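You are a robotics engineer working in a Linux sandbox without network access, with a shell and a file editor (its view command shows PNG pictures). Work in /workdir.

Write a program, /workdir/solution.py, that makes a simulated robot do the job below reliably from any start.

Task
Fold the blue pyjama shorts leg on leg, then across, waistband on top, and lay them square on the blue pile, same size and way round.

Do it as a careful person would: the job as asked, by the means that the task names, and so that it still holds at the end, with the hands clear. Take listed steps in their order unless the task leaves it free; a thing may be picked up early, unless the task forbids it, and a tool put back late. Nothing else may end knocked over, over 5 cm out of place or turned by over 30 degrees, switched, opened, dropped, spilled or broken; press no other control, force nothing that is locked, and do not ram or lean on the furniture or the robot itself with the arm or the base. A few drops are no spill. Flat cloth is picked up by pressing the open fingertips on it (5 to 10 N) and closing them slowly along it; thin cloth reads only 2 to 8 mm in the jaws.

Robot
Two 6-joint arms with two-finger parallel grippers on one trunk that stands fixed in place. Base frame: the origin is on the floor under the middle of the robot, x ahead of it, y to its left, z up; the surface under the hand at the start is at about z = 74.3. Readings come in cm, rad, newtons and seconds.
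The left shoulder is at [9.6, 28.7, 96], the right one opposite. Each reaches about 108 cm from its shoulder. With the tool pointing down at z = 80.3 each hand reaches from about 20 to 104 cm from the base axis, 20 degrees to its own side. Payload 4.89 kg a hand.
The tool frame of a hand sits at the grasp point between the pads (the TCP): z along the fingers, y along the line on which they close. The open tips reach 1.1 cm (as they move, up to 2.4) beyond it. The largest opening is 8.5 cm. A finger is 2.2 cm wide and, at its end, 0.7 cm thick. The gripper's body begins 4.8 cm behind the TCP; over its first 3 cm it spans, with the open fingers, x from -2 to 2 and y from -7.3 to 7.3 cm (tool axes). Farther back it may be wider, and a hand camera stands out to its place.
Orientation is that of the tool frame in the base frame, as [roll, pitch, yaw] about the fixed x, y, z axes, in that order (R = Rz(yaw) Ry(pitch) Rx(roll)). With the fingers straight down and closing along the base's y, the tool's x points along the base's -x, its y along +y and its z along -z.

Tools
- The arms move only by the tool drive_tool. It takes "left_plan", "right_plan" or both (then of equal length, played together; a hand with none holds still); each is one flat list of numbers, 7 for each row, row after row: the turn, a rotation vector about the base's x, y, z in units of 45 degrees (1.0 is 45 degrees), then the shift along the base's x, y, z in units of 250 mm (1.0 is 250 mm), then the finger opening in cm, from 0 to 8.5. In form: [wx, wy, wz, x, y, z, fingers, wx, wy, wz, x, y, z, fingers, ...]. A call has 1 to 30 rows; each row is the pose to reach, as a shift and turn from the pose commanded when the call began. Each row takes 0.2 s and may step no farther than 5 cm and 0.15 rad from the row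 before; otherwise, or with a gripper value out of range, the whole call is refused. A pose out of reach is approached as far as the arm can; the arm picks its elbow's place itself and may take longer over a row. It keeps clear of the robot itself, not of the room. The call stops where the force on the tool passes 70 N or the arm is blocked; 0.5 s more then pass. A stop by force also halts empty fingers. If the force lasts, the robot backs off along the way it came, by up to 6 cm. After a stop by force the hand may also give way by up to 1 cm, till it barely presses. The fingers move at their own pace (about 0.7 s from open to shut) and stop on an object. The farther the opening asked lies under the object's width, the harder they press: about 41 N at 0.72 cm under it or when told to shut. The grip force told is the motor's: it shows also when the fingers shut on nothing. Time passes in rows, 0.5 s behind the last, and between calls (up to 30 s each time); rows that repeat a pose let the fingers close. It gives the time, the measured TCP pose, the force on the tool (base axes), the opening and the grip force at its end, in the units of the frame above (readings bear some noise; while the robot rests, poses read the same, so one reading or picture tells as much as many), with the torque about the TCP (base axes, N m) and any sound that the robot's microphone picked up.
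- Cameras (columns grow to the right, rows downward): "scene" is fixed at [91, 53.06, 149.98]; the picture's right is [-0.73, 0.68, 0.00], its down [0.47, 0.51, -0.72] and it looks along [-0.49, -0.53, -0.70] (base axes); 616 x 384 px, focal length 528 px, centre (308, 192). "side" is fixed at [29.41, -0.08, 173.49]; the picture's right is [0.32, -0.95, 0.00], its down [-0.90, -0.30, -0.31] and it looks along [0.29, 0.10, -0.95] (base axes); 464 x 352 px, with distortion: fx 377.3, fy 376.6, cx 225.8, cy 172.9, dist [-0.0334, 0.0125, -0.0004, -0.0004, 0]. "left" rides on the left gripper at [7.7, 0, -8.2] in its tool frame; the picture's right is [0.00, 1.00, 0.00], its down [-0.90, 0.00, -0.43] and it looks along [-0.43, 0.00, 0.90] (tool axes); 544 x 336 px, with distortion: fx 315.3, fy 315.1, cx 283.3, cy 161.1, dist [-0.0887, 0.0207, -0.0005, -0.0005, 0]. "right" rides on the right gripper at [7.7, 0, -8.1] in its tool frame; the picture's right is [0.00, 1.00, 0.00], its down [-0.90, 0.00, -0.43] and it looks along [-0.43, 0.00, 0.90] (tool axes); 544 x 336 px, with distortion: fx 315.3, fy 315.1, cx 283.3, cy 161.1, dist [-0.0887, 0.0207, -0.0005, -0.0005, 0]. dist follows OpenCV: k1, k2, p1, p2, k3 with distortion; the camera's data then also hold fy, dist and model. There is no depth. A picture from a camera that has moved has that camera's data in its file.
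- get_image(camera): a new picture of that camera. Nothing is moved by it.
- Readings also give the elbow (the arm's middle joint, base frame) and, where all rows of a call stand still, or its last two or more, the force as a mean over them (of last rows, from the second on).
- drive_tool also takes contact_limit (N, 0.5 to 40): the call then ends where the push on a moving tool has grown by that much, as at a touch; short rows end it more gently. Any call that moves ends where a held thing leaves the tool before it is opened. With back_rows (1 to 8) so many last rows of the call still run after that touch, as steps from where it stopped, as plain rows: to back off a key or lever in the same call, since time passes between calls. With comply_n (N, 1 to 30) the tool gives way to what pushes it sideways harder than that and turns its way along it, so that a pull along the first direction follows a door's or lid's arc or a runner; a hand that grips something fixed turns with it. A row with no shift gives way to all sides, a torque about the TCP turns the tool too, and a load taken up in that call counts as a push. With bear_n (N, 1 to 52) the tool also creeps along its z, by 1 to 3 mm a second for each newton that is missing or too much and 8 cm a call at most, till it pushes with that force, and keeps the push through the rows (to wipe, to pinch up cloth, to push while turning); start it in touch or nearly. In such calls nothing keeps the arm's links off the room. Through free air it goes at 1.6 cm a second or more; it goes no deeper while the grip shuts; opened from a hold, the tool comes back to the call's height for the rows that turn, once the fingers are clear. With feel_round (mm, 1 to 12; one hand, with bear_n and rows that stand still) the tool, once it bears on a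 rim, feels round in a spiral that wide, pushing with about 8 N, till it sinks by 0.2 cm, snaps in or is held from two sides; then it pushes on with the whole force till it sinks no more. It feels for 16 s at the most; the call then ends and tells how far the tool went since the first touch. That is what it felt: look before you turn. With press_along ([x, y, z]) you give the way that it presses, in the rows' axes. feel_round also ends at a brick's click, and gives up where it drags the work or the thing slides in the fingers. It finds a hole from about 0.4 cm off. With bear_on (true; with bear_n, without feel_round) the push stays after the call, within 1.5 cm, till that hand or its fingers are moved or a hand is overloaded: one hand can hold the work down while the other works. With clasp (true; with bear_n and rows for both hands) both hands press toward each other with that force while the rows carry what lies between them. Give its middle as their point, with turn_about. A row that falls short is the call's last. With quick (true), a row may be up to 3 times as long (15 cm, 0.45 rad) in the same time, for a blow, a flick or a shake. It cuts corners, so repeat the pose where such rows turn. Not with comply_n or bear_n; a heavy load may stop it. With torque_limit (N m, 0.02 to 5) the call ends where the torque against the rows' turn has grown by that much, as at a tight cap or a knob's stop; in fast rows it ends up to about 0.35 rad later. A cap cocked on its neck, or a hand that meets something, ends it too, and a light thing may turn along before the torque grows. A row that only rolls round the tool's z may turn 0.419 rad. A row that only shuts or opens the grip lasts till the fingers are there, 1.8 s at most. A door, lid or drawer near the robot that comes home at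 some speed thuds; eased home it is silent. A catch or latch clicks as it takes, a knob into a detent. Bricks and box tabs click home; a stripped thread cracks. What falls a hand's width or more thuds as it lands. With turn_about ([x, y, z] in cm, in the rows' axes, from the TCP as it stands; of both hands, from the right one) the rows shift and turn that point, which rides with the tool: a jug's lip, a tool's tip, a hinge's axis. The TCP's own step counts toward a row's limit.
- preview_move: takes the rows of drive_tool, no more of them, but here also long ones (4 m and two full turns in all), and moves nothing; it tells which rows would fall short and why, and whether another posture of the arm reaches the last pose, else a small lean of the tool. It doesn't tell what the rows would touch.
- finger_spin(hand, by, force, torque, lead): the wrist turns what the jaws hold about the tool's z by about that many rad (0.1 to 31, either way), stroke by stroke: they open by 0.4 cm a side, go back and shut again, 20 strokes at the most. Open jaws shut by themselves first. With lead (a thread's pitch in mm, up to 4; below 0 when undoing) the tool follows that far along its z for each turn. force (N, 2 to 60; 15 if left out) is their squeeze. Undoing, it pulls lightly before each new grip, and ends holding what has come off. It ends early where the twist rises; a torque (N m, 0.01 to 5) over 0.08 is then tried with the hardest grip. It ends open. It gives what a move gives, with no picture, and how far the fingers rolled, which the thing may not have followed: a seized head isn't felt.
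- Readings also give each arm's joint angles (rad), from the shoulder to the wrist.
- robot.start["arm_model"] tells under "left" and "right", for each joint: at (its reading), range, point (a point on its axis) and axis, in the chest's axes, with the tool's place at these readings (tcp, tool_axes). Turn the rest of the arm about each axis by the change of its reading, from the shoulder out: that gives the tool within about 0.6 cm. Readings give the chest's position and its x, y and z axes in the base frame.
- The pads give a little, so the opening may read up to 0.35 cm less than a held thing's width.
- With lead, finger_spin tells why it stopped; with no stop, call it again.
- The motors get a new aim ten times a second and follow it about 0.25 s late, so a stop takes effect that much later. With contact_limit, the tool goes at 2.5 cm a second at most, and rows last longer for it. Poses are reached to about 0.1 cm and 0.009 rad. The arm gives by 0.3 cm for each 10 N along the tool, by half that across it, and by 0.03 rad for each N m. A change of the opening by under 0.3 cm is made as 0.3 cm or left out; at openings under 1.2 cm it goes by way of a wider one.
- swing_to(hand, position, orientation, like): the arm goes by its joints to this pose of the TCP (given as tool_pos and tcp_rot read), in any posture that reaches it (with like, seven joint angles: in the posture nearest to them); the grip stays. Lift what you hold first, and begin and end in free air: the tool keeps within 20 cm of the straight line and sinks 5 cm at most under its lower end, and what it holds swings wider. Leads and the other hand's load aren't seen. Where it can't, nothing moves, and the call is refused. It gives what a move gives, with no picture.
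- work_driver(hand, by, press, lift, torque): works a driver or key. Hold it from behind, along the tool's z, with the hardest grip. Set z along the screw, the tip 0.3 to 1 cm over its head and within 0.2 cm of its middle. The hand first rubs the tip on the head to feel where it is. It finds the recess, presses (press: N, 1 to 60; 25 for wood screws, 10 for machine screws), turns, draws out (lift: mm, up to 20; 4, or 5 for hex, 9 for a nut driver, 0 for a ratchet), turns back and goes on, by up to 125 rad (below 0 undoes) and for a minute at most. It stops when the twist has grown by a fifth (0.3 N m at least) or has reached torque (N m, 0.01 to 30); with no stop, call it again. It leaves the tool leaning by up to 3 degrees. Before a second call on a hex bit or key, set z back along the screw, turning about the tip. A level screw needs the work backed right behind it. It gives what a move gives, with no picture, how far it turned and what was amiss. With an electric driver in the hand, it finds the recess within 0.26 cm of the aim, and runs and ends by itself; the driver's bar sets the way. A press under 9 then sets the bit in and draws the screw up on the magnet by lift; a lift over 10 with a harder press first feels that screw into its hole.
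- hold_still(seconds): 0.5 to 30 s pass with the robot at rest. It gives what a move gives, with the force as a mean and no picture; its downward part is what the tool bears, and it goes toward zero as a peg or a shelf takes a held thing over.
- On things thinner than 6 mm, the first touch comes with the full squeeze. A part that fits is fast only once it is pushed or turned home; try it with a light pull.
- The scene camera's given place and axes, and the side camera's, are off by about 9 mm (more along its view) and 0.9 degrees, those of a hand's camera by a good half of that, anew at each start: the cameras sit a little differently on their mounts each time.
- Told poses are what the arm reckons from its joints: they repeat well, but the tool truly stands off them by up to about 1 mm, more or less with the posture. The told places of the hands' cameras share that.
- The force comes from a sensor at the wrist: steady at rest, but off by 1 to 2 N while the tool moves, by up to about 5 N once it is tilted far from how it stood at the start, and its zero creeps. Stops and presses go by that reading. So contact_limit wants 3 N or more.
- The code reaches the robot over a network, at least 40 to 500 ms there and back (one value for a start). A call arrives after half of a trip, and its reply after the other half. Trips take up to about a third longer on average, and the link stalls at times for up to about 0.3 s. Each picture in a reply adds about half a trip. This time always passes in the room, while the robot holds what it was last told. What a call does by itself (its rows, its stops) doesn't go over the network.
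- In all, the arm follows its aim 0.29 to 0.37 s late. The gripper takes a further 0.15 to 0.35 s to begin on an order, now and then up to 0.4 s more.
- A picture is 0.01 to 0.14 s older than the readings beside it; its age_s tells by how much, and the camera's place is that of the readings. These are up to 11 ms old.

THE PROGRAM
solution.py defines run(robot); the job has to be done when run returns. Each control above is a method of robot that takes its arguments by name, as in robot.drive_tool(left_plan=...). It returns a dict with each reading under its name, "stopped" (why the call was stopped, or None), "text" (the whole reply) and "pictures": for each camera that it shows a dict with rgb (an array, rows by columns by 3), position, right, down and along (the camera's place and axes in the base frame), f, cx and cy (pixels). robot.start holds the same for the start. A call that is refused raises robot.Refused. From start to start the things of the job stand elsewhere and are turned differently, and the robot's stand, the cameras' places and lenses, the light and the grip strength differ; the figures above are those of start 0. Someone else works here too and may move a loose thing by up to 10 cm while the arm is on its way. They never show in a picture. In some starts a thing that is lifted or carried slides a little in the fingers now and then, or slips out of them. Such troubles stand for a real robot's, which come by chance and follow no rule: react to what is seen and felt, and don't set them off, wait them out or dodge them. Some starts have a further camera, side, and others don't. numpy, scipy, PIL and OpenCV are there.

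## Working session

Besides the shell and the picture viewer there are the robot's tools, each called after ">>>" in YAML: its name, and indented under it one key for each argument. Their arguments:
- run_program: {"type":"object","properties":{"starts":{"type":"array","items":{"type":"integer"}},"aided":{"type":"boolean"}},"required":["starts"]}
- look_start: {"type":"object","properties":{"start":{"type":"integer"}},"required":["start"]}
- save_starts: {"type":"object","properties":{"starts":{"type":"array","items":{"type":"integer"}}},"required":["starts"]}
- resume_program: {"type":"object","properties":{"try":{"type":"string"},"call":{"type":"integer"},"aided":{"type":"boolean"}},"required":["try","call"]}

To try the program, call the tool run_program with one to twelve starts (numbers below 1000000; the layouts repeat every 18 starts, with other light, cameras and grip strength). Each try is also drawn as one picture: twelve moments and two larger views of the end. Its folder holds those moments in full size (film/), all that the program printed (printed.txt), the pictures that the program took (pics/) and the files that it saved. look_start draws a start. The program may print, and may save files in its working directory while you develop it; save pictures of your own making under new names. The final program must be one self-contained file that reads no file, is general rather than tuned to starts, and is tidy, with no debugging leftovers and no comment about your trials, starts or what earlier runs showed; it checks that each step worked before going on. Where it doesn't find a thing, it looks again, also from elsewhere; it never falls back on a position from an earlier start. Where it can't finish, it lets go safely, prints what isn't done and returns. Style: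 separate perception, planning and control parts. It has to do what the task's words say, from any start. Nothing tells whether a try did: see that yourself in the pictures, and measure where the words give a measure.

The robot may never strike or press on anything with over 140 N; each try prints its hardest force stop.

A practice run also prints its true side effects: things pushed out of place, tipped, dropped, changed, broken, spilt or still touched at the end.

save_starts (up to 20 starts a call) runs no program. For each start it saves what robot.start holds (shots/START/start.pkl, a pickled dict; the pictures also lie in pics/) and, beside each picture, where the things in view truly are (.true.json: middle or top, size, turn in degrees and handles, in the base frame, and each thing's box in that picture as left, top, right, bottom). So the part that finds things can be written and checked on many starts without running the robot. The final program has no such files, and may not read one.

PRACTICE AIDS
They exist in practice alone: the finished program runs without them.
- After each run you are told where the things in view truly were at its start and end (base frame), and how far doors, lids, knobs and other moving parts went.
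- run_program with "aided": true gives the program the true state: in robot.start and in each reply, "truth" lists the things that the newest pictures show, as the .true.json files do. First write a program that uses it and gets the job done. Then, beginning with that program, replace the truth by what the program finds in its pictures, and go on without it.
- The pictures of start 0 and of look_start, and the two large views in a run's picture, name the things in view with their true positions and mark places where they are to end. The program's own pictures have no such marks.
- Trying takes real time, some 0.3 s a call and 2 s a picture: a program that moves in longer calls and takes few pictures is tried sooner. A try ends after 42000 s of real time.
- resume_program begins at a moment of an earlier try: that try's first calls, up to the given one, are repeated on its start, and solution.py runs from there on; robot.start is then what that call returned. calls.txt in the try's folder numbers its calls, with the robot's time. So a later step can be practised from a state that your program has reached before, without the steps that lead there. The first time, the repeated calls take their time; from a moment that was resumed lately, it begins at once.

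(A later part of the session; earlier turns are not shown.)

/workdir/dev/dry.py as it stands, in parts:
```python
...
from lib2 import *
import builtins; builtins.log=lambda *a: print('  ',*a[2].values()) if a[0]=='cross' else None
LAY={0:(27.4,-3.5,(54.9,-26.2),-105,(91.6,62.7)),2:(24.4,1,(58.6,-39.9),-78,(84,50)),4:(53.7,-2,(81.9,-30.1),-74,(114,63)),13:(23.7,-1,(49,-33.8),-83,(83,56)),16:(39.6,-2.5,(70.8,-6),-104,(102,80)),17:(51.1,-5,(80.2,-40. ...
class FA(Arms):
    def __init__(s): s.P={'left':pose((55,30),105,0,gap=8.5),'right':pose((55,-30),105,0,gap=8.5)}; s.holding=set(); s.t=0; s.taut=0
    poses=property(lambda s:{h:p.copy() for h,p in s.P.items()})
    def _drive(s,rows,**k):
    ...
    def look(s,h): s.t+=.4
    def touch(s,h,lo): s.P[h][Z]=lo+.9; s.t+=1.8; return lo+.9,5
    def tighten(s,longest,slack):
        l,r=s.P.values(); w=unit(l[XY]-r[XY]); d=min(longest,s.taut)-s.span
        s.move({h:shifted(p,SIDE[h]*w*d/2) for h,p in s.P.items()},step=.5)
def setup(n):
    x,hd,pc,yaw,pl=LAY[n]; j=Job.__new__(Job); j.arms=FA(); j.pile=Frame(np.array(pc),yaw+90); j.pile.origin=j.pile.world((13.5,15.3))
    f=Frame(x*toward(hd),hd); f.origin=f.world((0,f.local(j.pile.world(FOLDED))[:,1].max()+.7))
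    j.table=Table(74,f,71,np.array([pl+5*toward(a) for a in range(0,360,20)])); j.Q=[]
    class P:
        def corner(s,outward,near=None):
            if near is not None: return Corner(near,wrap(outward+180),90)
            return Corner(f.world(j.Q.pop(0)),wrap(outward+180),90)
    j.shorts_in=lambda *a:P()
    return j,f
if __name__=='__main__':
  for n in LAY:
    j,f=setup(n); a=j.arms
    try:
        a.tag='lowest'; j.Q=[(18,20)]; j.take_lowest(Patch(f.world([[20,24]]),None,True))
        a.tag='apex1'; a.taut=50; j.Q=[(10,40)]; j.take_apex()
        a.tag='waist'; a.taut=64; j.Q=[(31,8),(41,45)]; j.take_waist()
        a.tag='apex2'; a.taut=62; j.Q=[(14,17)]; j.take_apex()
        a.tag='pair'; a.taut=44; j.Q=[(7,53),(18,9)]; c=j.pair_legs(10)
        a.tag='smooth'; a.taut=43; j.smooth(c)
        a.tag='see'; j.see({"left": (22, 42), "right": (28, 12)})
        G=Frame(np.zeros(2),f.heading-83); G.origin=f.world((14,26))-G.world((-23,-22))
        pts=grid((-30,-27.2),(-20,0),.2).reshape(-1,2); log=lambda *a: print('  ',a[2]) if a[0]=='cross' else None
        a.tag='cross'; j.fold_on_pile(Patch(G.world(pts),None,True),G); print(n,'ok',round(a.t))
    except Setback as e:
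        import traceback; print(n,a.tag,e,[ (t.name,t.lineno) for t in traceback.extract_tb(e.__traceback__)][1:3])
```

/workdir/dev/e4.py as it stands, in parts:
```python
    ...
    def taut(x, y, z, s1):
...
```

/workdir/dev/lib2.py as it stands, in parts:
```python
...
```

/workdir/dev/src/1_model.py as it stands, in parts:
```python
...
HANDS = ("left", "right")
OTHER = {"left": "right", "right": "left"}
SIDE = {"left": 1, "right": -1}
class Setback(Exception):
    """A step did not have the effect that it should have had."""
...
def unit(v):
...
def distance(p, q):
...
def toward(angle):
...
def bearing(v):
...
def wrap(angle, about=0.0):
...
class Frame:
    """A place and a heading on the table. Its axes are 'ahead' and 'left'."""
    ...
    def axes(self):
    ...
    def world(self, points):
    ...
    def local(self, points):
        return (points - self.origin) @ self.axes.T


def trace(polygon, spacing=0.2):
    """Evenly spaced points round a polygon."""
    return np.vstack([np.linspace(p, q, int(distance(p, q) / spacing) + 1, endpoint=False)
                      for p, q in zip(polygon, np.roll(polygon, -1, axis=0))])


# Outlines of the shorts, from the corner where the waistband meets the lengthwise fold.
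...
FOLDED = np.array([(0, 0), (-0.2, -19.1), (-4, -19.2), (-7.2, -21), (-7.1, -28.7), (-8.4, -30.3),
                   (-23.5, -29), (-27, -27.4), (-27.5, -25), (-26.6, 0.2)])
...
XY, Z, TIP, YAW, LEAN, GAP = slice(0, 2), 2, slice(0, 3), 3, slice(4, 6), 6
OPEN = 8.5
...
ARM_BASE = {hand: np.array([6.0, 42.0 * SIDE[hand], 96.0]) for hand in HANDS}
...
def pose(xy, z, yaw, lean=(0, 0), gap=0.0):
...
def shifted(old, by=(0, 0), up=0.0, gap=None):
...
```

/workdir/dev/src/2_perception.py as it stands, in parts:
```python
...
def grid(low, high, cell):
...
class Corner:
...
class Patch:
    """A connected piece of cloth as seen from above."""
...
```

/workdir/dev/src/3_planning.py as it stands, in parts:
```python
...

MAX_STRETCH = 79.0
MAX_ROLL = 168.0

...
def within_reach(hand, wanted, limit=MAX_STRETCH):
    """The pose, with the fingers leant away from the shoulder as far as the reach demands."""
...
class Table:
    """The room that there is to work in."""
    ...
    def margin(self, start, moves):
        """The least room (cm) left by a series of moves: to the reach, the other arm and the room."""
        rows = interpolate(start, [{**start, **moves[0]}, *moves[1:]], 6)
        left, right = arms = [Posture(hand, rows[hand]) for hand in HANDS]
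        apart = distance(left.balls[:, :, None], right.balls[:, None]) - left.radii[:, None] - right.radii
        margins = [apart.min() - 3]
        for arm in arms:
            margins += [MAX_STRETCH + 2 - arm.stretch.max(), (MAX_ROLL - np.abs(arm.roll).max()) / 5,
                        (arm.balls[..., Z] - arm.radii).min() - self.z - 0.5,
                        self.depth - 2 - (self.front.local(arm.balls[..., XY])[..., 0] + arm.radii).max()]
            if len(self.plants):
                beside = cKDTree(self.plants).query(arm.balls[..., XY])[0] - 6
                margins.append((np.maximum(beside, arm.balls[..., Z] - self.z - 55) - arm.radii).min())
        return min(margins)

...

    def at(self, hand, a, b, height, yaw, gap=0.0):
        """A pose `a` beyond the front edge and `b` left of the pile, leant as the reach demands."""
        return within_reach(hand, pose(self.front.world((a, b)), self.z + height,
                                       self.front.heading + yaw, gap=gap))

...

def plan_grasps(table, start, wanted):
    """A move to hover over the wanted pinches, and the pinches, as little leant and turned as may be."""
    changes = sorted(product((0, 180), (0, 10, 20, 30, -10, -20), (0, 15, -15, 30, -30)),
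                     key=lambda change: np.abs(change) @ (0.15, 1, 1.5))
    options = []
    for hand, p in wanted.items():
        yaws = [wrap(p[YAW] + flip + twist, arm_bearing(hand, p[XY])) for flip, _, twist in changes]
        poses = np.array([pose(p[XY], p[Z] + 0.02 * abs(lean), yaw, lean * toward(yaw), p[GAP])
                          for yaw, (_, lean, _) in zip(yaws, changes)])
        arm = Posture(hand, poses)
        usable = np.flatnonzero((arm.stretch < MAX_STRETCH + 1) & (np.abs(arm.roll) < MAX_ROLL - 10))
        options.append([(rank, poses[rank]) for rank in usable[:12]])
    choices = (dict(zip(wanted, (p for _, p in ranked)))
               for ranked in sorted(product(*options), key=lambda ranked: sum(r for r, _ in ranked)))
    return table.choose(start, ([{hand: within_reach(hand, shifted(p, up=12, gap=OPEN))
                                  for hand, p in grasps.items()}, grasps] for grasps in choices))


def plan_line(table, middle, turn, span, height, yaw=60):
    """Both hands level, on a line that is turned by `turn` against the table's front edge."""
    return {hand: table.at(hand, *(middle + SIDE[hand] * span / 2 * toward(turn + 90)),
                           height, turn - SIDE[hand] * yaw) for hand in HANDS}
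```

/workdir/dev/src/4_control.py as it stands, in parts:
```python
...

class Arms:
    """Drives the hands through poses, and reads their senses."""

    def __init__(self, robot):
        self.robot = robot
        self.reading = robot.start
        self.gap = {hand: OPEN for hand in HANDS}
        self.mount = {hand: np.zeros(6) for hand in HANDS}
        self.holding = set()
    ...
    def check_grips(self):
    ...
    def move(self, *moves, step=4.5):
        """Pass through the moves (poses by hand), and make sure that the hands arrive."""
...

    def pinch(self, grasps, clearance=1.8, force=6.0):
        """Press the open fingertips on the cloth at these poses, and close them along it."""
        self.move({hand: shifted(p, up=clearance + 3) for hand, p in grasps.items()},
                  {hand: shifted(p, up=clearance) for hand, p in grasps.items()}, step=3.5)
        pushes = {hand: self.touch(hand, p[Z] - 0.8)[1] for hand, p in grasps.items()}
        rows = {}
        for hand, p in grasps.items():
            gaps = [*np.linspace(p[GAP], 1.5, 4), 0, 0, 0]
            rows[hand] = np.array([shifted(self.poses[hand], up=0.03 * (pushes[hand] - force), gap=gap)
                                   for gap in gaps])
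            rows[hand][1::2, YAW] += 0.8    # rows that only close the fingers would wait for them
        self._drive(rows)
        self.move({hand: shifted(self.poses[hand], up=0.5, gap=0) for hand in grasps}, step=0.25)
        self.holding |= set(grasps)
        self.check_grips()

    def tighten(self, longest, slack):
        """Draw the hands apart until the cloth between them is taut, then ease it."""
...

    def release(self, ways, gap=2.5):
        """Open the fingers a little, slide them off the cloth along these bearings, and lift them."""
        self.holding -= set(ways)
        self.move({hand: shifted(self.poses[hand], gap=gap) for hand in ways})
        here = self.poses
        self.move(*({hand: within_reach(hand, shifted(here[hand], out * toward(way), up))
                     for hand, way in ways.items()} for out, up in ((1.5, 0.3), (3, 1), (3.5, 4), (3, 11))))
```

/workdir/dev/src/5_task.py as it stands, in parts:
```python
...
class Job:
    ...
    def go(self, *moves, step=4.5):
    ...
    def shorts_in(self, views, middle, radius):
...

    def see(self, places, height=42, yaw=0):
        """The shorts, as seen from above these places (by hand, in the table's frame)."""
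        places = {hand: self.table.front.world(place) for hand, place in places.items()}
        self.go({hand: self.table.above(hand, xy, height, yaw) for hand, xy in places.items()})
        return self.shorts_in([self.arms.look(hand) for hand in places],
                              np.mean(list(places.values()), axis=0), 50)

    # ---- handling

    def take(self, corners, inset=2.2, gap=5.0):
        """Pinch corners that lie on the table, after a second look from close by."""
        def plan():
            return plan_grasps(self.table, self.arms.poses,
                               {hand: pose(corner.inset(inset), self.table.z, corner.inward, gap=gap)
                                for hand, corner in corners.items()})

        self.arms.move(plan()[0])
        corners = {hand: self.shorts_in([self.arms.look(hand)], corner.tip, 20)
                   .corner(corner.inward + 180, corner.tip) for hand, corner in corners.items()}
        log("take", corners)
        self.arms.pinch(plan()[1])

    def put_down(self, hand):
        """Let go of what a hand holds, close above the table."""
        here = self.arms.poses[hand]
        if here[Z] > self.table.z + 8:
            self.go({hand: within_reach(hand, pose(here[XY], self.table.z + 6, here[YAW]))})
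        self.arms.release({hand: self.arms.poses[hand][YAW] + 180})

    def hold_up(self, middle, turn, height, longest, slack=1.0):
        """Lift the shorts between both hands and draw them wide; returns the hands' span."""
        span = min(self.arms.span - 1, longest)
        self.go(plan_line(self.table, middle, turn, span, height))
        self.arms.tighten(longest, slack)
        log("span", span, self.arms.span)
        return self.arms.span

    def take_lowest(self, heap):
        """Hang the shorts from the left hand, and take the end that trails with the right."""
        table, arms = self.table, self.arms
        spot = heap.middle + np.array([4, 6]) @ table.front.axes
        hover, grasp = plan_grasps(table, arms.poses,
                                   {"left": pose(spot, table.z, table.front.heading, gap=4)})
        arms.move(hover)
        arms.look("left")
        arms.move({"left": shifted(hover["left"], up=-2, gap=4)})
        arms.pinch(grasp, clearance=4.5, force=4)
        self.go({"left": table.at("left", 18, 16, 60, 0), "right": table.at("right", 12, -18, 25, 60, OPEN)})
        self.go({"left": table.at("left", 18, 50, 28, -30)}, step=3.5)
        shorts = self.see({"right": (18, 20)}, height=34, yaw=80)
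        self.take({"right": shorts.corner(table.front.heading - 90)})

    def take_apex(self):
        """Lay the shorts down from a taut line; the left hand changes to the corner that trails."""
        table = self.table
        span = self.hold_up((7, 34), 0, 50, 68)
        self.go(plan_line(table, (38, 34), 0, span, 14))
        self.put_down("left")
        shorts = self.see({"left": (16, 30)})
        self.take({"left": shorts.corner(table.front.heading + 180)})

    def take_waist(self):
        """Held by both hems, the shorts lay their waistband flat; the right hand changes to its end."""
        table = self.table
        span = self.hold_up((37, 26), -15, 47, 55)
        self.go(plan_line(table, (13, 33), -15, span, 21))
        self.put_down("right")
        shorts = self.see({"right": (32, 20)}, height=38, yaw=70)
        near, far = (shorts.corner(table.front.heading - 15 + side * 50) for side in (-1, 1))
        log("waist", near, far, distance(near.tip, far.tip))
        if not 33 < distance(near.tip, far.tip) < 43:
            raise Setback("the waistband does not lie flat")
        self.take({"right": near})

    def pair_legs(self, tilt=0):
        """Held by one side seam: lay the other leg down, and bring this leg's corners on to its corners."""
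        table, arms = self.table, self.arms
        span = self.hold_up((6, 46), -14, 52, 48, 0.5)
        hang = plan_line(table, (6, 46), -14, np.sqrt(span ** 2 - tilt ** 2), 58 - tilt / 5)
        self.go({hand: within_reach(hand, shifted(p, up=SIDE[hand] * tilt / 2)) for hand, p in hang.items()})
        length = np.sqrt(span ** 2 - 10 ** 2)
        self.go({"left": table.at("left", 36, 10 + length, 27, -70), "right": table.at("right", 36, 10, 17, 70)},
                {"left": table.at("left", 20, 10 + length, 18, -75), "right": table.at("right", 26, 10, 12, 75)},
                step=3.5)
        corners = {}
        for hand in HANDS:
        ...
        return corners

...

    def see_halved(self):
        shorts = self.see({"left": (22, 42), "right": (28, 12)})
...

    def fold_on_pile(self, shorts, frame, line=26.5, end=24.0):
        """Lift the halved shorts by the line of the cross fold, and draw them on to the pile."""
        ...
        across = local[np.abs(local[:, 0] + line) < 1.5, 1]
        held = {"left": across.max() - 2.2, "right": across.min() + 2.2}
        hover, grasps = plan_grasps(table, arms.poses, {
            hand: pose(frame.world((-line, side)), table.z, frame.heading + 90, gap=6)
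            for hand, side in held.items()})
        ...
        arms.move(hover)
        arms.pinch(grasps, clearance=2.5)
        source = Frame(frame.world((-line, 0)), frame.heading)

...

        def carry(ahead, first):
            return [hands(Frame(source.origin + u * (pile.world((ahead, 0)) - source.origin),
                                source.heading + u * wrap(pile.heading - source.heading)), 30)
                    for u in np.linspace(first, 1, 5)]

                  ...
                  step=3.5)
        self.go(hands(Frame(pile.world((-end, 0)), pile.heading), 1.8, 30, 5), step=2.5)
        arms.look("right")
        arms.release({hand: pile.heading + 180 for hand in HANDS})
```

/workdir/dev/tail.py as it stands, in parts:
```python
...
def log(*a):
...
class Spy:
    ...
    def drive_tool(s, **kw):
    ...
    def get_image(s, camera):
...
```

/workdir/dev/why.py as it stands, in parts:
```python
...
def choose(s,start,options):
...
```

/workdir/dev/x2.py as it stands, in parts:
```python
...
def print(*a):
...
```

View /workdir/dev/m.jpg

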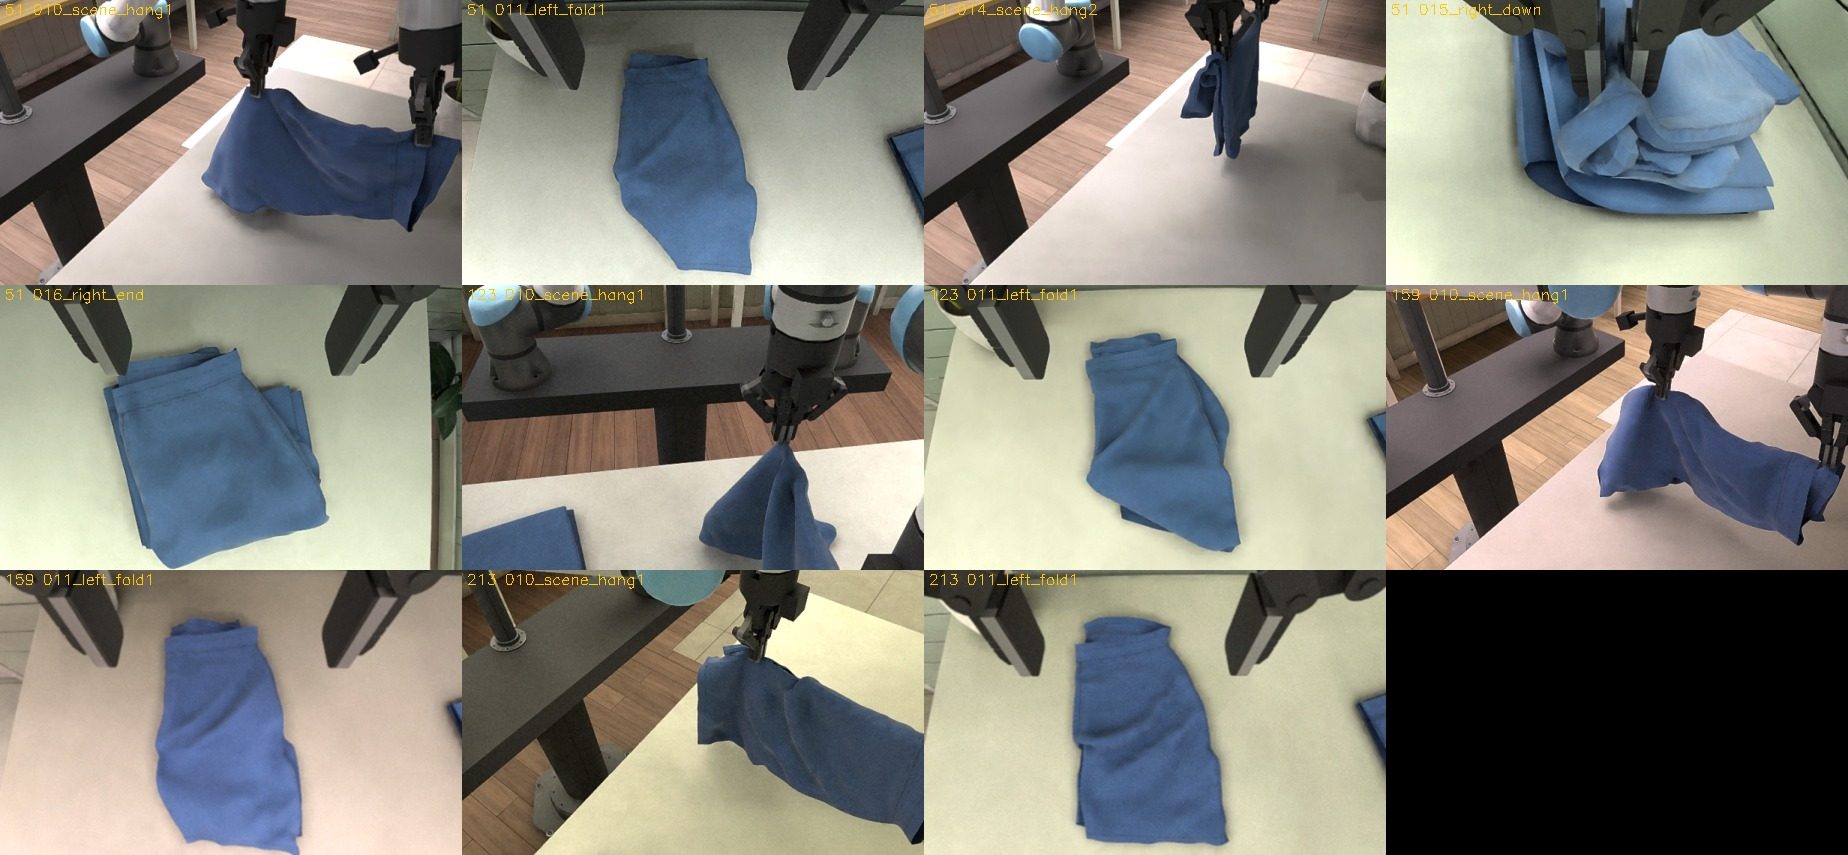

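```bash
cd /workdir/dev && grep -n "def pinch2" -A32 x2.py | cut -c1-220; for s in 15 51 69 123 159 213; do echo == $s; head -1 ../runs/006_start$s/log.txt; grep -i "pinched\|lifted" ../runs/006_start$s/log.txt | sed -E 's/\[[^]]*\]//g' | cut -c1-100 | head -14; done
```

```text
23:def pinch2(a, Z, style, force=5, **at):
24-    """at: hand=(point, R, opening, cloth thickness)"""
25-    top = lambda p, R, w, z: P3(p, z) - R[:, 2] * tip_reach(w)
26-    a.move(**{h: (top(p, R, w, Z + 7), R, w) for h, (p, R, w, t) in at.items()})
27-    a.move(**{h: (top(p, R, w, Z + t + 1.5), R, w) for h, (p, R, w, t) in at.items()}, step=3)
28-    F0 = {h: a.last[h + "_contact_force"][2] for h in at}
29-    for h, (p, R, w, t) in at.items():
30-        a.move(**{h: (top(p, R, w, Z - 0.3), R, w)}, step=0.4, kw=dict(contact_limit=3.5))
31-    a.report("touch")
32-    F = {h: a.last[h + "_contact_force"][2] - F0[h] for h in at}
33-    rows = {}
34-    for h, (p, R, w, t) in at.items():
35-        p0 = a.pos[h] - [0, 0, 0.03 * (force - F[h])]; up = lambda v: p0 + [0, 0, tip_reach(v) - tip_reach(w) - abs(R[2, 1]) * (w - v) / 2 * 0.3]
36-        if style == 0: ws = [w, 0, 0, 0]
37-        elif style == 1: ws = [w] + list(np.linspace(w, 1.5, 4)[1:]) + [0, 0, 0]
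38-        else: ws = [w] + list(np.linspace(w, 1.5, 9)[1:]) + [0, 0, 0]
39-        rows[h] = [(up(v), Rz(0.8 * (i % 2)) @ R, v) for i, v in enumerate(ws)]
40-    a.play(rows); a.report("shut")
41-    a.move(**{h: (a.pos[h] + [0, 0, 0.4], None, 0) for h in at}, n=2); a.report("eased")
42-def check(a):
43-    if a.last["stopped"] and "limit" in a.last["stopped"]: raise RuntimeError(a.last["stopped"])
== 15
style 0 var 0
 t=52.3 real=724 stop=None pics=
 t=80.8 real=1087 stop=None pics=
 t=106.7 real=1400 stop=None pics=
== 51
style 2 var 0
 t=64.8 real=1053 stop=None pics=
 t=100.2 real=1509 stop=None pics=
 t=130.2 real=1828 stop=None pics=
 t=167.7 real=2128 stop=None pics=
 t=200.6 real=2407 stop=None pics=
== 69
style 0 var 1
 t=62.6 real=863 stop=None pics=
 t=97.6 real=1302 stop=None pics=
 t=131.8 real=1669 stop=None pics=
== 123
style 0 var 2
 t=54.1 real=744 stop=None pics=
 t=84.7 real=1139 stop=None pics=
 t=110.8 real=1476 stop=None pics=
 t=142.7 real=1801 stop=None pics=
 t=169.8 real=2050 stop=None pics=
    a.report("lifted"); assert min(a.last for h in HANDS) > 0.05
== 159
style 2 var 2
 t=57.2 real=927 stop=None pics=
 t=89.6 real=1367 stop=None pics=
 t=120.4 real=1725 stop=None pics=
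 t=153.5 real=1996 stop=None pics=
 t=179.5 real=2223 stop=stopped in row 3 (left hand): the held thing left the tool; the commanded po
    a.report("lifted"); assert min(a.last for h in HANDS) > 0.05
== 213
style 2 var 3
 t=68.7 real=998 stop=None pics=
 t=105.2 real=1421 stop=None pics=
 t=139.3 real=1757 stop=None pics=
 t=177.3 real=2047 stop=None pics=
 t=208.6 real=2300 stop=None pics=
    a.report("lifted"); assert min(a.last for h in HANDS) > 0.05
```

```bash
cd /workdir/dev && grep -A2 "^eased" ../runs/006_start51/log.txt | head -4; python - <<'EOF'
import re,glob
for d in sorted(glob.glob('../runs/006_*'),key=lambda d:int(d.split('start')[1])):
    L=open(d+'/log.txt').read().split('\n'); out=[]
    for i,l in enumerate(L):
        if 'eased' in l[:12]:
            out.append(' '.join(m.group(1)+'/'+m.group(2).split('.')[0] for x in L[i:i+3] for m in [re.search(r'open[=\s]*([\d.]+).*grip[=\s]*([\d.]+)',x)] if m))
    print(d[-9:],L[0],' | '.join(out))
EOF
grep -A2 "eased" ../runs/006_start51/log.txt | head -4
```

```text
6_start15 style 0 var 0  |  |  |  | 
6_start33 style 1 var 0  |  |  | 
6_start51 style 2 var 0  |  |  |  |  |  | 
6_start69 style 0 var 1  |  |  |  | 
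6_start87 style 1 var 1  |  |  |  |  | 
_start105 style 2 var 1  |  |  |  | 
_start123 style 0 var 2  |  |  |  |  |  | 
_start141 style 1 var 2  |  |  |  | 
_start159 style 2 var 2  |  |  |  |  |  | 
_start177 style 0 var 3  |  |  |  | 
_start195 style 1 var 3  |  |  |  |  | 
_start213 style 2 var 3  |  |  |  |  |  | 
[eased] t=14.1 real=189 stop=None pics=[]
    left [61.54, 10.68, 78.6] F [0.9, -1.4, 3.1] open 0.4 48.2
    right [58.0, -23.75, 107.35] F [-1.5, -0.6, -1.2] open 8.51 0.0
--
```

```bash
cd /workdir/dev && python - <<'EOF'
import re,glob
for d in sorted(glob.glob('../runs/006_*'),key=lambda d:int(d.split('start')[1])):
    L=open(d+'/log.txt').read().split('\n'); out=[]
    for i,l in enumerate(L):
        if 'eased' in l[:12]:
            out.append(' '.join(m.group(1)+'/'+m.group(2).split('.')[0] for x in L[i:i+3] for m in [re.search(r'open ([-\d.]+) ([\d.]+)',x)] if m and float(m.group(1))<3))
    print(d[-9:],L[0],' | '.join(out))
EOF
```

```text
6_start15 style 0 var 0 0.36/10 | 0.36/9 0.32/13 | 0.4/55 0.29/10 | 0.4/55 0.32/19 | 0.59/8 0.79/51
6_start33 style 1 var 0 0.39/11 | 0.39/10 0.25/12 | 0.45/42 0.25/12 | 0.0/34 0.31/6
6_start51 style 2 var 0 0.4/48 | 0.35/48 0.33/47 | 0.35/48 0.29/47 | 0.48/12 0.48/5 | 0.53/6 0.24/47 | 0.48/31 0.35/12 | 0.68/21 0.79/45
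6_start69 style 0 var 1 0.36/15 | 0.36/14 0.29/15 | 0.4/70 0.29/14 | 0.4/25 0.24/71 | 0.32/23 0.29/16
6_start87 style 1 var 1 0.4/13 | 0.4/13 0.2/56 | 0.44/57 0.2/57 | 0.44/57 0.35/18 | 0.4/34 0.24/9 | 0.0/45 0.0/44
_start105 style 2 var 1 0.32/94 | 0.28/94 0.24/94 | 0.6/10 0.2/95 | 0.32/94 0.28/94 | 0.52/9 0.24/42
_start123 style 0 var 2 0.32/16 | 0.32/15 0.32/9 | 0.4/15 0.32/7 | 0.4/52 0.27/52 | 0.27/52 0.4/15 | 0.27/18 0.17/53 | 0.36/53 0.0/42
_start141 style 1 var 2 0.4/11 | 0.4/12 0.32/51 | 0.28/13 0.32/51 | 0.36/51 0.4/50 | 0.88/49 0.32/10
_start159 style 2 var 2 0.29/95 | 0.29/95 0.29/45 | 0.43/94 0.24/43 | 0.32/96 0.32/95 | 0.2/95 0.2/96 | 0.24/96 0.36/20 | 0.0/67 0.29/96
_start177 style 0 var 3 0.36/10 | 0.36/10 0.32/9 | 0.28/9 0.32/9 | 0.36/39 0.28/40 | 0.28/39 0.24/40
_start195 style 1 var 3 0.39/15 | 0.39/15 0.23/9 | 0.47/45 0.23/9 | 0.21/7 0.47/30 | 0.96/44 0.96/44 | 0.21/5 0.0/35
_start213 style 2 var 3 0.2/27 | 0.2/27 0.41/27 | 0.8/27 0.36/27 | 0.24/27 0.76/20 | 0.28/27 0.88/27 | 0.24/28 0.43/6 | 
```

```bash
cd /workdir/dev && cp -r src src_009 && python - <<'EOF'
import re
p='src/4_control.py'; s=open(p).read()
a=s.index('    def pinch('); b=s.index('    def tighten(')
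s=s[:a]+'''    def pinch(self, grasps, clearance=1.8, force=6.0):
        """Press the open fingertips on the cloth at these poses, and close them along it."""
        self.move({hand: shifted(p, up=clearance + 3) for hand, p in grasps.items()},
                  {hand: shifted(p, up=clearance) for hand, p in grasps.items()}, step=3.5)
        pushes = {hand: self.touch(hand, p[Z] - 0.8)[1] for hand, p in grasps.items()}
        pressed = {hand: shifted(self.poses[hand], up=GIVE * (pushes[hand] - force)) for hand in grasps}
        rows = {hand: np.array([shifted(p, gap=gap) for gap in np.linspace(p[GAP], 1.6, 6)])
                for hand, p in pressed.items()}
        for poses in rows.values():
            poses[::2, YAW] += 0.8      # rows that only close the fingers would wait for them
        self._drive(rows)
        self.reading = self.robot.drive_tool(**{f"{hand}_plan": [0.0] * 7 for hand in grasps})
        self.gap.update(dict.fromkeys(grasps, 0.0))
        self.holding |= set(grasps)
        self.check_grips()

'''+s[b:]
s=s.replace('class Arms:','GIVE = 0.03     # cm that the arm yields for each newton along the tool\n\n\nclass Arms:')
s=s.replace('def release(self, ways, gap=2.5)','def release(self, ways, gap=4.0)')
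open(p,'w').write(s)

p='src/3_planning.py'; s=open(p).read()
s=s.replace("MAX_STRETCH = 79.0\n","MIN_STRETCH, MAX_STRETCH = 17.0, 79.0\n")
s=s.replace("margins += [MAX_STRETCH + 2 - arm.stretch.max(), (MAX_ROLL","margins += [MAX_STRETCH + 2 - arm.stretch.max(), arm.stretch.min() - MIN_STRETCH,\n                        (MAX_ROLL")
s=s.replace('def plan_grasps(table, start, wanted):','def plan_grasps(table, start, wanted, flips=(0, 180)):')
s=s.replace("product((0, 180), (0, 10, 20, 30, -10, -20), (0, 15, -15, 30, -30))","product(flips, range(30, -31, -10), range(-45, 46, 15))")
s=s.replace("span, height, yaw=60)","span, height, yaw=35)")
s+='''

def plan_spread(table):
    """Where to lay the middle of the waistband and the right hem, so that both hands reach across."""
    def far_from(hand, place):
        return distance(table.front.world(place), ARM_BASE[hand][XY])

    waist = np.array([np.clip(40 - table.front.origin[0], 4, 12), 34.0])
    while waist[1] > 22 and far_from("right", waist + (2, 18)) > 96:
        waist[1] -= 1
    for swing in range(-12, 30, 2):
        hem = waist + (1.5, -17.5) + 41 * toward(swing)
        if hem[1] > 7 and far_from("left", hem) < 99:
            break
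    return waist, hem
'''
open(p,'w').write(s)

p='src/5_task.py'; s=open(p).read()
a=s.index('    # ---- handling'); b=s.index('    def see_halved(')
s=s[:a]+'''    # ---- handling

    def take(self, corners, inset=2.2, gap=5.0):
        """Pinch corners that lie on the table, after a second look from close by."""
        def plan():
            return plan_grasps(self.table, self.arms.poses,
                               {hand: pose(corner.inset(inset), self.table.z, corner.inward, gap=gap)
                                for hand, corner in corners.items()})

        self.arms.move(plan()[0])
        corners = {hand: self.shorts_in([self.arms.look(hand)], corner.tip, 20)
                   .corner(corner.inward + 180, corner.tip) for hand, corner in corners.items()}
        log("take", corners)
        self.arms.pinch(plan()[1])

    def put_down(self, hand, place):
        """Draw the corner that a hand holds out to a place on the table; returns it as it lies there."""
        table, arms = self.table, self.arms
        self.go({hand: table.at(hand, *place, 1.5, -SIDE[hand] * (V["put"] if hand == "right" else 35))}, step=3.5)
        arms.release({hand: table.front.heading})
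        xy = table.front.world(place)
        return self.shorts_in([arms.look(hand)], xy, 20).corner(table.front.heading + SIDE[hand] * 25, xy)

    def take_lowest(self, heap):
        """Hang the shorts from the left hand, and take the end that trails with the right."""
        table, arms = self.table, self.arms
        spot = heap.middle + np.array(V["spot"]) @ table.front.axes
        hover, grasp = plan_grasps(table, arms.poses,
                                   {"left": pose(spot, table.z, table.front.heading, gap=4)})
        arms.move(hover)
        arms.look("left")
        arms.move({"left": shifted(hover["left"], up=-2, gap=4)})
        arms.pinch(grasp, clearance=4.5, force=4)
        self.go({"left": table.at("left", 18, 12, 58, 0), "right": table.at("right", 12, -22, 25, 0, OPEN)})
        self.go({"left": table.at("left", 18, 20, 42, 0)}, {"left": table.at("left", 18, 62, 17, -30)}, step=3.5)
        shorts = self.see({"right": (18, 20)}, height=38)
        self.take({"right": shorts.corner(table.front.heading - 90)})

    def lay_out(self, start):
        """Lift the shorts, draw them wide and lay them down. Returns how far apart they let the hands go."""
        table, arms = self.table, self.arms
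        self.go(plan_line(table, start, 0, min(arms.span - 1, 55), 48))
        arms.tighten(63, 1)
        span = arms.span
        log("span", span)
        self.go(plan_line(table, start, 0, min(span, 56), 48),
                plan_line(table, start + (27, 0), 0, min(span, 56), 20), step=4)
        return span

    def spread(self):
        """Change from corner to corner until the shorts hang by both hems and lay their waistband flat.

        Returns the right hem's corner and the waistband's corners; the left hem stays in its hand.
        """
        table = self.table
        middle, hem = plan_spread(table)
        places = {"left": middle + (34, 22), "right": hem}
        older = "left"
        for _ in range(7):
            span = self.lay_out(middle)
            free = "right" if span > 50 else older
            dropped = self.put_down(free, places[free])
            shorts = self.see({free: middle + (10, 0)}, height=44)
            ends = {hand: shorts.corner(table.front.heading + SIDE[hand] * 140) for hand in HANDS}
            width = distance(ends["left"].tip, ends["right"].tip)
            apex = shorts.corner(table.front.heading + 180)
            log("laid", span, width, ends, apex, dropped)
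            if span > 57 and 35 < width < 41 and max(end.angle for end in ends.values()) < 125:
                return dropped, ends
            changer, corner = older, apex
            if span > 50 and width > 24:
                corner = ends[older]
            elif span > 50:
                changer = "left" if table.front.local(apex.tip)[1] > middle[1] else "right"
            corners = {free: dropped, changer: corner}
            if changer != free:
                self.put_down(changer, places[changer])
            self.take(corners)
            older = OTHER[changer]
        raise Setback("the shorts would not spread")

    def pair_legs(self, hem, waist):
        """Fold the left leg on to the right one, corner on corner."""
        table, arms, ahead = self.table, self.arms, self.table.front.heading
        self.take({"right": waist["left"]})
        middle = table.front.local((waist["left"].tip + waist["right"].tip) / 2)
        under = {"left": hem, "right": waist["right"]}
        ends = {hand: table.front.local(corner.inset(2.6)) for hand, corner in under.items()}
        self.go({"left": table.at("left", *middle + (39, 3), 27, 70),
                 "right": table.at("right", *middle + (2, 0), 16, V["pair"] / 2 - 22)},
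                *({hand: table.at(hand, *ends[hand] + (0, short), height, yaw)
                   for hand, yaw in (("left", 125), ("right", V["pair"]))} for short, height in ((3, 7), (0, 1.6))),
                step=3.5)
        arms.release({hand: corner.inward + 180 for hand, corner in under.items()})
        return under

    def smooth(self, corners):
        """Lift both legs by their side seams, so that they hang smooth, and draw them on to the table."""
        table, arms = self.table, self.arms
        inset, gap, force = V["double"]
        hover, grasps = plan_grasps(table, arms.poses, {
            hand: pose(corner.inset(inset), table.z, corner.inward + 180 * (hand == "left"), gap=gap)
            for hand, corner in corners.items()}, flips=[0])
        arms.move(hover)
        arms.look("left"), arms.look("right")
        arms.pinch(grasps, clearance=2.5, force=force)
        arms.look("left"), arms.look("right")
        left, right = grasps["left"][XY], grasps["right"][XY]
        source = Frame((left + right) / 2, bearing(left - right) - 90)
        end = Frame(table.front.world((14, 26)), table.front.heading + 20)

        def hands(at, span, height):
            return {hand: within_reach(hand, pose(at.world((0, SIDE[hand] * span / 2)), table.z + height,
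                                                  p[YAW] + wrap(at.heading - source.heading)))
                    for hand, p in grasps.items()}

        span = arms.span - 2
        self.go(*(hands(source.blend(end.moved(10), u), span, min(33, 70 * u)) for u in np.linspace(0.2, 1, 5)))
        arms.tighten(47, 0.5)
        span = arms.span
        log("seam", span)
        self.go(hands(end.moved(26), span, 30), hands(end.moved(24), span, 24), hands(end.moved(2), span, 3),
                hands(end, span, 1), step=3)
        arms.release({hand: end.heading + SIDE[hand] * 135 for hand in HANDS})

'''+s[b:]
s=s.replace('''"right": across.min() + 2.2}''','''"right": across.min() + V["cross"][0]}''').replace("frame.heading + 90, gap=6)",'frame.heading + 90, gap=V["cross"][1])')
s=s.replace("        arms.pinch(grasps, clearance=2.5)\n",'        arms.pinch(grasps, clearance=2.5, force=V["cross"][2])\n        arms.look("left"), arms.look("right")\n')
s=s.replace('''        self.go(hands(Frame(pile.world((-end, 0)), pile.heading), 1.8, 30, 5), step=2.5)''','''        arms.robot.get_image(camera="scene")
        arms.move(*table.choose(arms.poses, ([hands(pile.moved(-end), 1.8, lean, 5)] for lean in range(30, -21, -10))),
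                  step=2.5)''').replace("arms.release({hand: pile.heading + 180 for hand in HANDS})","arms.release({hand: pile.heading + 180 for hand in HANDS}, gap=2.5)")
s=s.replace('''[hands(Frame(source.origin + u * (pile.world((ahead, 0)) - source.origin),
                                source.heading + u * wrap(pile.heading - source.heading)), 30)
                    for u''','[hands(source.blend(pile.moved(ahead), u), 30) for u')
open(p,'w').write(s)

p='src/1_model.py'; s=open(p).read()
s=s.replace('''        return (points - self.origin) @ self.axes.T
''','''        return (points - self.origin) @ self.axes.T

    def moved(self, ahead, left=0.0):
        return Frame(self.world((ahead, left)), self.heading)

    def blend(self, other, share):
        return Frame(self.origin + share * (other.origin - self.origin),
                     self.heading + share * wrap(other.heading - self.heading))
''')
open(p,'w').write(s)

s=open('dry.py').read()
a=s.index("def setup(n)")
s=s[:a].replace("builtins.log=lambda *a: print('  ',*a[2].values()) if a[0]=='cross' else None","builtins.log=lambda *a: None").replace("s.t=0; s.taut=0","s.t=0; s.taut=0; s.robot=s; s.gap={}\n    def get_image(s,**k): pass\n    def drive_tool(s,**k):\n        for h in k: s.P[h[:-5]][GAP]=0").replace("min(longest,s.taut)","min(longest,s.taut.pop(0))")+'''def setup(n):
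    x,hd,pc,yaw,pl=LAY[n]; j=Job.__new__(Job); j.arms=FA(); j.pile=Frame(np.array(pc),yaw+90); j.pile.origin=j.pile.world((13.5,15.3))
    f=Frame(x*toward(hd),hd); f.origin=f.world((0,f.local(j.pile.world(FOLDED))[:,1].max()+.7))
    j.table=Table(74,f,71,np.array([pl+5*toward(a) for a in range(0,360,20)])); j.Q=[]
    class P:
        def corner(s,outward,near=None):
            if near is not None: return Corner(near,wrap(outward+180),90)
            return Corner(f.world(j.Q.pop(0)),wrap(outward+180),90)
    j.shorts_in=lambda *a:P()
    return j,f
if __name__=='__main__':
  for n,v in product(LAY,(0,1)):
    builtins.V=dict(put=(0,150)[v],pair=(-120,45)[v],spot=(4,6),double=(3,6,6),cross=(1.5,6,6))
    j,f=setup(n); a=j.arms; m,hem=plan_spread(j.table)
    try:
        a.tag='lowest'; j.Q=[(18,30)]; j.take_lowest(Patch(f.world([[20,24]]),None,True))
        a.tag='spread'; a.taut=[38,54,61,55,61,63,43]; W=[m+(0,19),m+(0,-19),m]
        j.Q=[m+(12,15)]*3+W+[m+(5,-10)]*3+W+[m+(5,10)]*3+W; r=j.spread()
        a.tag='pair'; c=j.pair_legs(*r)
        a.tag='smooth'; j.smooth(c)
        a.tag='see'; j.see({"left": (22, 42), "right": (28, 12)})
        G=Frame(np.zeros(2),f.heading-83); G.origin=f.world((14,26))-G.world((-23,-22))
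        pts=grid((-30,-27.2),(-20,0),.2).reshape(-1,2)
        a.tag='cross'; j.fold_on_pile(Patch(G.world(pts),None,True),G); print(n,'ok',round(a.t),m,hem)
    except Setback as e:
        import traceback; print(n,v,a.tag,e,m,hem,len(a.taut or []),[t.line[:40] for t in traceback.extract_tb(e.__traceback__)][1:3])
'''
open('dry.py','w').write(s)
EOF
time python why.py
```

```text
   margin -1.3 apart [9. 7. 4. 2.] elbow cam stretch 59.6 78.6 roll 59.0 52.0 low [np.float64(7.4), np.float64(16.0)]
      [ 76.42  47.12  75.5  -38.5    0.     0.     0.  ]
0 0 spread the arms have no room for the next move [12. 34.] [53.6   7.98] 3 ['', '']
   margin -1.3 apart [9. 7. 4. 2.] elbow cam stretch 59.6 78.6 roll 59.0 52.0 low [np.float64(7.4), np.float64(16.0)]
      [ 76.42  47.12  75.5  -38.5    0.     0.     0.  ]
0 1 spread the arms have no room for the next move [12. 34.] [53.6   7.98] 3 ['', '']
2 ok 264 [12. 34.] [53.6   7.98]
2 ok 282 [12. 34.] [53.6   7.98]
   margin -1.6 apart [39. 37. 36. 35. 34. 33. 32. 32. 32.] knuck knuck stretch 73.4 79.0 roll 48.0 26.0 low [np.float64(16.0), np.float64(-1.1)]
      [99.36  9.16 75.5  -2.   49.11 26.91  0.  ]
4 0 spread the arms have no room for the next move [ 4. 28.] [45.28 20.42] 5 ['', '']
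   margin -0.4 apart [40. 40. 40. 39. 39. 39. 38. 37. 37. 36. 36. 36. 35. 35. 34. 34. 33. 33.] knuck knuck stretch 73.4 79.0 roll 48.0 124.0 low [np.float64(16.0), np.float64(0.1)]
      [ 99.36   9.16  75.5  148.    49.11  26.91   0.  ]
4 1 spread the arms have no room for the next move [ 4. 28.] [45.28 20.42] 5 ['', '']
   margin -2.0 apart [27. 27. 27. 27. 27. 27. 27. 27. 27. 27. 27. 27.] cam knuck stretch 51.2 72.7 roll 91.0 139.0 low [np.float64(6.9), np.float64(6.9)]
      [30.88 30.46 75.   95.86  0.    0.    0.  ] [ 44.88 -10.2   75.   160.86   0.     0.     0.  ]
13 0 smooth the arms have no room for the next move [12. 34.] [53.6   7.98] 0 ['', '']
   margin -2.0 apart [27. 27. 27. 27. 27. 27. 27. 27. 27. 27. 27. 27.] cam knuck stretch 51.2 72.7 roll 91.0 139.0 low [np.float64(6.9), np.float64(6.9)]
      [30.88 30.46 75.   95.86  0.    0.    0.  ] [ 44.88 -10.2   75.   160.86   0.     0.     0.  ]
13 1 smooth the arms have no room for the next move [12. 34.] [53.6   7.98] 0 ['', '']
   margin -1.8 apart [6. 5. 3. 1.] elbow cam stretch 64.6 78.6 roll 63.0 52.0 low [np.float64(7.4), np.float64(16.0)]
      [ 80.13  56.15  75.5  -37.5    0.     0.     0.  ]
16 0 spread the arms have no room for the next move [ 4. 22.] [46.4   7.36] 3 ['', '']
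   margin -1.8 apart [6. 5. 3. 1.] elbow cam stretch 64.6 78.6 roll 63.0 52.0 low [np.float64(7.4), np.float64(16.0)]
      [ 80.13  56.15  75.5  -37.5    0.     0.     0.  ]
16 1 spread the arms have no room for the next move [ 4. 22.] [46.4   7.36] 3 ['', '']
17 ok 262 [ 4. 34.] [44.91 27.8 ]
17 ok 283 [ 4. 34.] [44.91 27.8 ]
6 ok 267 [ 4. 34.] [46.28 20.79]
6 ok 285 [ 4. 34.] [46.28 20.79]
12 ok 269 [ 4. 34.] [46.5 16.5]
12 ok 290 [ 4. 34.] [46.5 16.5]
14 ok 264 [ 9.36 34.  ] [50.96  7.98]
14 ok 282 [ 9.36 34.  ] [50.96  7.98]
   margin -0.1 apart [13. 13. 13. 12. 12. 12. 11. 11. 10. 10.  9.  8.  8.  6.  6.  6.  6.  6.  5.  5.  4.  3.  4.  4.] elbow tool stretch 75.6 77.7 roll 145.0 167.0 low [np.float64(7.5), np.float64(7.1)]
      [ 77.36  -6.75  75.6  119.5    0.     0.     0.  ] [  41.      4.39   75.6  -125.5     0.      0.      0.  ]
7 0 pair the arms have no room for the next move [12. 34.] [53.6   7.98] 1 ['', '']
   margin -0.1 apart [13. 13. 13. 12. 12. 12. 11. 11. 10. 10.  9.  8.  8.  6.  6.  6.  6.  6.  5.  5.  4.  3.  4.  4.] elbow tool stretch 75.6 77.7 roll 145.0 98.0 low [np.float64(7.5), np.float64(7.1)]
      [ 77.36  -6.75  75.6  119.5    0.     0.     0.  ] [41.    4.39 75.6  39.5   0.    0.    0.  ]
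7 1 pair the arms have no room for the next move [12. 34.] [53.6   7.98] 1 ['', '']
   margin -0.2 apart [14. 13. 13. 13. 13. 13. 13. 12. 11. 10. 10.  9.  7.  6.  6.  6.  6.  6.  5.  5.  4.  3.  3.  4.] elbow tool stretch 75.8 78.1 roll 145.0 165.0 low [np.float64(7.5), np.float64(7.1)]
      [ 79.65  -3.52  75.6  122.     0.     0.     0.  ] [  42.85    6.01   75.6  -123.      0.      0.      0.  ]
1 0 pair the arms have no room for the next move [11.28 34.  ] [52.88  7.98] 1 ['', '']
   margin -0.2 apart [14. 13. 13. 13. 13. 13. 13. 12. 11. 10. 10.  9.  7.  6.  6.  6.  6.  6.  5.  5.  4.  3.  3.  4.] elbow tool stretch 75.8 78.1 roll 145.0 94.0 low [np.float64(7.5), np.float64(7.1)]
      [ 79.65  -3.52  75.6  122.     0.     0.     0.  ] [42.85  6.01 75.6  42.    0.    0.    0.  ]
1 1 pair the arms have no room for the next move [11.28 34.  ] [52.88  7.98] 1 ['', '']
real	0m19.495s
user	0m19.518s
sys	0m0.080s
```

```bash
cd /workdir/dev && python - <<'EOF'
p='src/3_planning.py'; s=open(p).read()
a=s.index("    waist = np.array([np.clip(40")
s=s[:a]+'''    waist = np.array([np.clip(37 - table.front.origin[0], 3, 12), 34.0])
    while waist[1] > 22 and far_from("right", waist + (2, 18)) > 96:
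        waist[1] -= 1
    for length, swing in product(range(41, 30, -2), range(-8, 20, 2)):
        hem = waist + (1.5, -17.5) + length * toward(swing)
        if hem[1] > 7 and max(far_from(hand, hem) for hand in HANDS) < 100.5:
            break
    return waist, hem
'''
open(p,'w').write(s)
p='src/5_task.py'; s=open(p).read()
s=s.replace('''            if changer != free:
''','''            if changer != free:
                self.go({free: table.at(free, *places[free], 14, 0, OPEN)})
''').replace("table.front.world((14, 26))","table.front.world((max(14, 42 - table.front.origin[0]), 26))")
open(p,'w').write(s)
EOF
time python why.py
```

```text
   margin -0.3 apart [13. 13. 14. 13. 12. 12. 13. 13. 12. 11. 10.  8.  7.  6.  6.  7.  7.  7.  7.  7.  6.  5.  6.  7.] elbow tool stretch 70.6 78.1 roll 141.0 170.0 low [np.float64(7.5), np.float64(6.5)]
      [ 77.38   2.88  75.6  121.5    0.     0.     0.  ] [  39.99    9.95   75.6  -123.5     0.      0.      0.  ]
0 0 pair the arms have no room for the next move [ 9.91 34.  ] [52.01 10.79] 1 ['', '']
   margin -2.4 apart [ 1.  1.  2.  3.  4.  5.  6.  6.  7.  8.  8.  9. 10. 10. 11. 11. 12. 13. 13. 13. 13. 13. 13.] elbow tool stretch 74.4 50.1 roll 134.0 9.0 low [np.float64(2.5), np.float64(2.5)]
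      [ 77.03   3.07  74.6  -28.5   26.36 -14.31   6.  ] [40.31 10.19 74.6  36.5  24.12 17.84  6.  ]
0 1 smooth the arms have no room for the next move [ 9.91 34.  ] [52.01 10.79] 1 ['', '']
2 ok 270 [12. 34.] [54.1  10.79]
2 ok 288 [12. 34.] [54.1  10.79]
4 ok 274 [ 3. 29.] [41.3   7.63]
4 ok 296 [ 3. 29.] [41.3   7.63]
13 ok 270 [12. 34.] [54.1  10.79]
13 ok 287 [12. 34.] [54.1  10.79]Traceback (most recent call last):
  File "/workdir/dev/why.py", line 8, in choose
    try: return old(s,start,options)
                ~~~^^^^^^^^^^^^^^^^^
  File "<string>", line 502, in choose
lib2.Setback: the arms have no room for the next move

During handling of the above exception, another exception occurred:

Traceback (most recent call last):
  File "/workdir/dev/why.py", line 16, in <module>
    exec(open('dry.py').read().split("if __name__=='__main__':")[1].replace('\n  ','\n'))
    ~~~~^^^^^^^^^^^^^^^^^^^^^^^^^^^^^^^^^^^^^^^^^^^^^^^^^^^^^^^^^^^^^^^^^^^^^^^^^^^^^^^^^
  File "<string>", line 9, in <module>
  File "<string>", line 829, in pair_legs
  File "<string>", line 753, in take
  File "<string>", line 749, in plan
  File "<string>", line 530, in plan_grasps
  File "/workdir/dev/why.py", line 10, in choose
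    moves=max(options,key=lambda m:s.margin(start,m))
ValueError: max() iterable argument is empty

real	0m12.246s
user	0m12.375s
sys	0m0.020s
```

```bash
cd /workdir/dev && python - <<'EOF'
p='src/3_planning.py'; s=open(p).read()
s=s.replace("range(30, -31, -10), range(-45, 46, 15))","range(30, -41, -10), range(-75, 76, 15))")
open(p,'w').write(s)
p='src/5_task.py'; s=open(p).read()
s=s.replace('''*({hand: table.at(hand, *ends[hand] + (0, short), height, yaw)
                   for hand, yaw in (("left", 125), ("right", V["pair"]))} for''','''*({hand: table.at(hand, *ends[hand] + (0, short), height, yaw, lean=15)
                   for hand, yaw in (("left", 125), ("right", V["pair"]))} for''')
open(p,'w').write(s)
p='src/3_planning.py'; s=open(p).read()
s=s.replace('''    def at(self, hand, a, b, height, yaw, gap=0.0):
        """A pose `a` beyond the front edge and `b` left of the pile, leant as the reach demands."""
        return within_reach(hand, pose(self.front.world((a, b)), self.z + height,
                                       self.front.heading + yaw, gap=gap))''','''    def at(self, hand, a, b, height, yaw, gap=0.0, lean=0.0):
        """A pose `a` beyond the front edge and `b` left of the pile, leant as the reach demands."""
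        xy = self.front.world((a, b))
        return within_reach(hand, pose(xy, self.z + height, self.front.heading + yaw,
                                       lean * unit(xy - ARM_BASE[hand][XY]), gap))''')
open(p,'w').write(s)
s=open('dry.py').read().replace("pair=(-120,45)","pair=(-100,45)"); open('dry.py','w').write(s)
EOF
time python why.py
```

```text
0 ok 270 [ 9.91 34.  ] [52.01 10.79]
0 ok 288 [ 9.91 34.  ] [52.01 10.79]
2 ok 271 [12. 34.] [54.1  10.79]
2 ok 289 [12. 34.] [54.1  10.79]
4 ok 274 [ 3. 29.] [41.3   7.63]
4 ok 296 [ 3. 29.] [41.3   7.63]
13 ok 270 [12. 34.] [54.1  10.79]
13 ok 288 [12. 34.] [54.1  10.79]
   margin -0.5 apart [18. 17. 16. 15. 14. 13. 12. 11. 10.  8.  7.  6.  4.  2.  4.  6.  8.  9.  9. 10. 11. 12. 13. 13.] upper w2 stretch 73.4 78.6 roll 128.0 149.0 low [np.float64(6.3), np.float64(6.1)]
      [ 81.61  20.37  75.6  122.5   14.42  -4.12   0.  ] [  45.43   18.3    75.6  -102.5     8.21   12.55    0.  ]
16 0 pair the arms have no room for the next move [ 3. 22.] [43.4   7.22] 1 ['', '']
   margin -0.5 apart [18. 17. 16. 15. 14. 13. 12. 11. 10.  8.  7.  6.  4.  2.  4.  6.  8.  9.  9. 10. 11. 12. 13. 14.] upper w2 stretch 73.4 78.6 roll 128.0 141.0 low [np.float64(6.3), np.float64(5.8)]
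      [ 81.61  20.37  75.6  122.5   14.42  -4.12   0.  ] [45.43 18.3  75.6  42.5   8.21 12.55  0.  ]
16 1 pair the arms have no room for the next move [ 3. 22.] [43.4   7.22] 1 ['', '']
17 ok 274 [ 3. 34.] [44.88 23.62]
17 ok 295 [ 3. 34.] [44.88 23.62]
6 ok 271 [ 3. 34.] [45.5 16.5]
6 ok 289 [ 3. 34.] [45.5 16.5]
12 ok 271 [ 3. 34.] [45.28 12.21]
12 ok 294 [ 3. 34.] [45.28 12.21]
14 ok 270 [ 6.36 34.  ] [48.46 10.79]
14 ok 288 [ 6.36 34.  ] [48.46 10.79]
7 ok 270 [11.52 34.  ] [53.63 10.79]
7 ok 288 [11.52 34.  ] [53.63 10.79]
1 ok 270 [ 8.28 34.  ] [50.38 10.79]
1 ok 288 [ 8.28 34.  ] [50.38 10.79]
real	0m32.301s
user	0m32.425s
sys	0m0.028s
```

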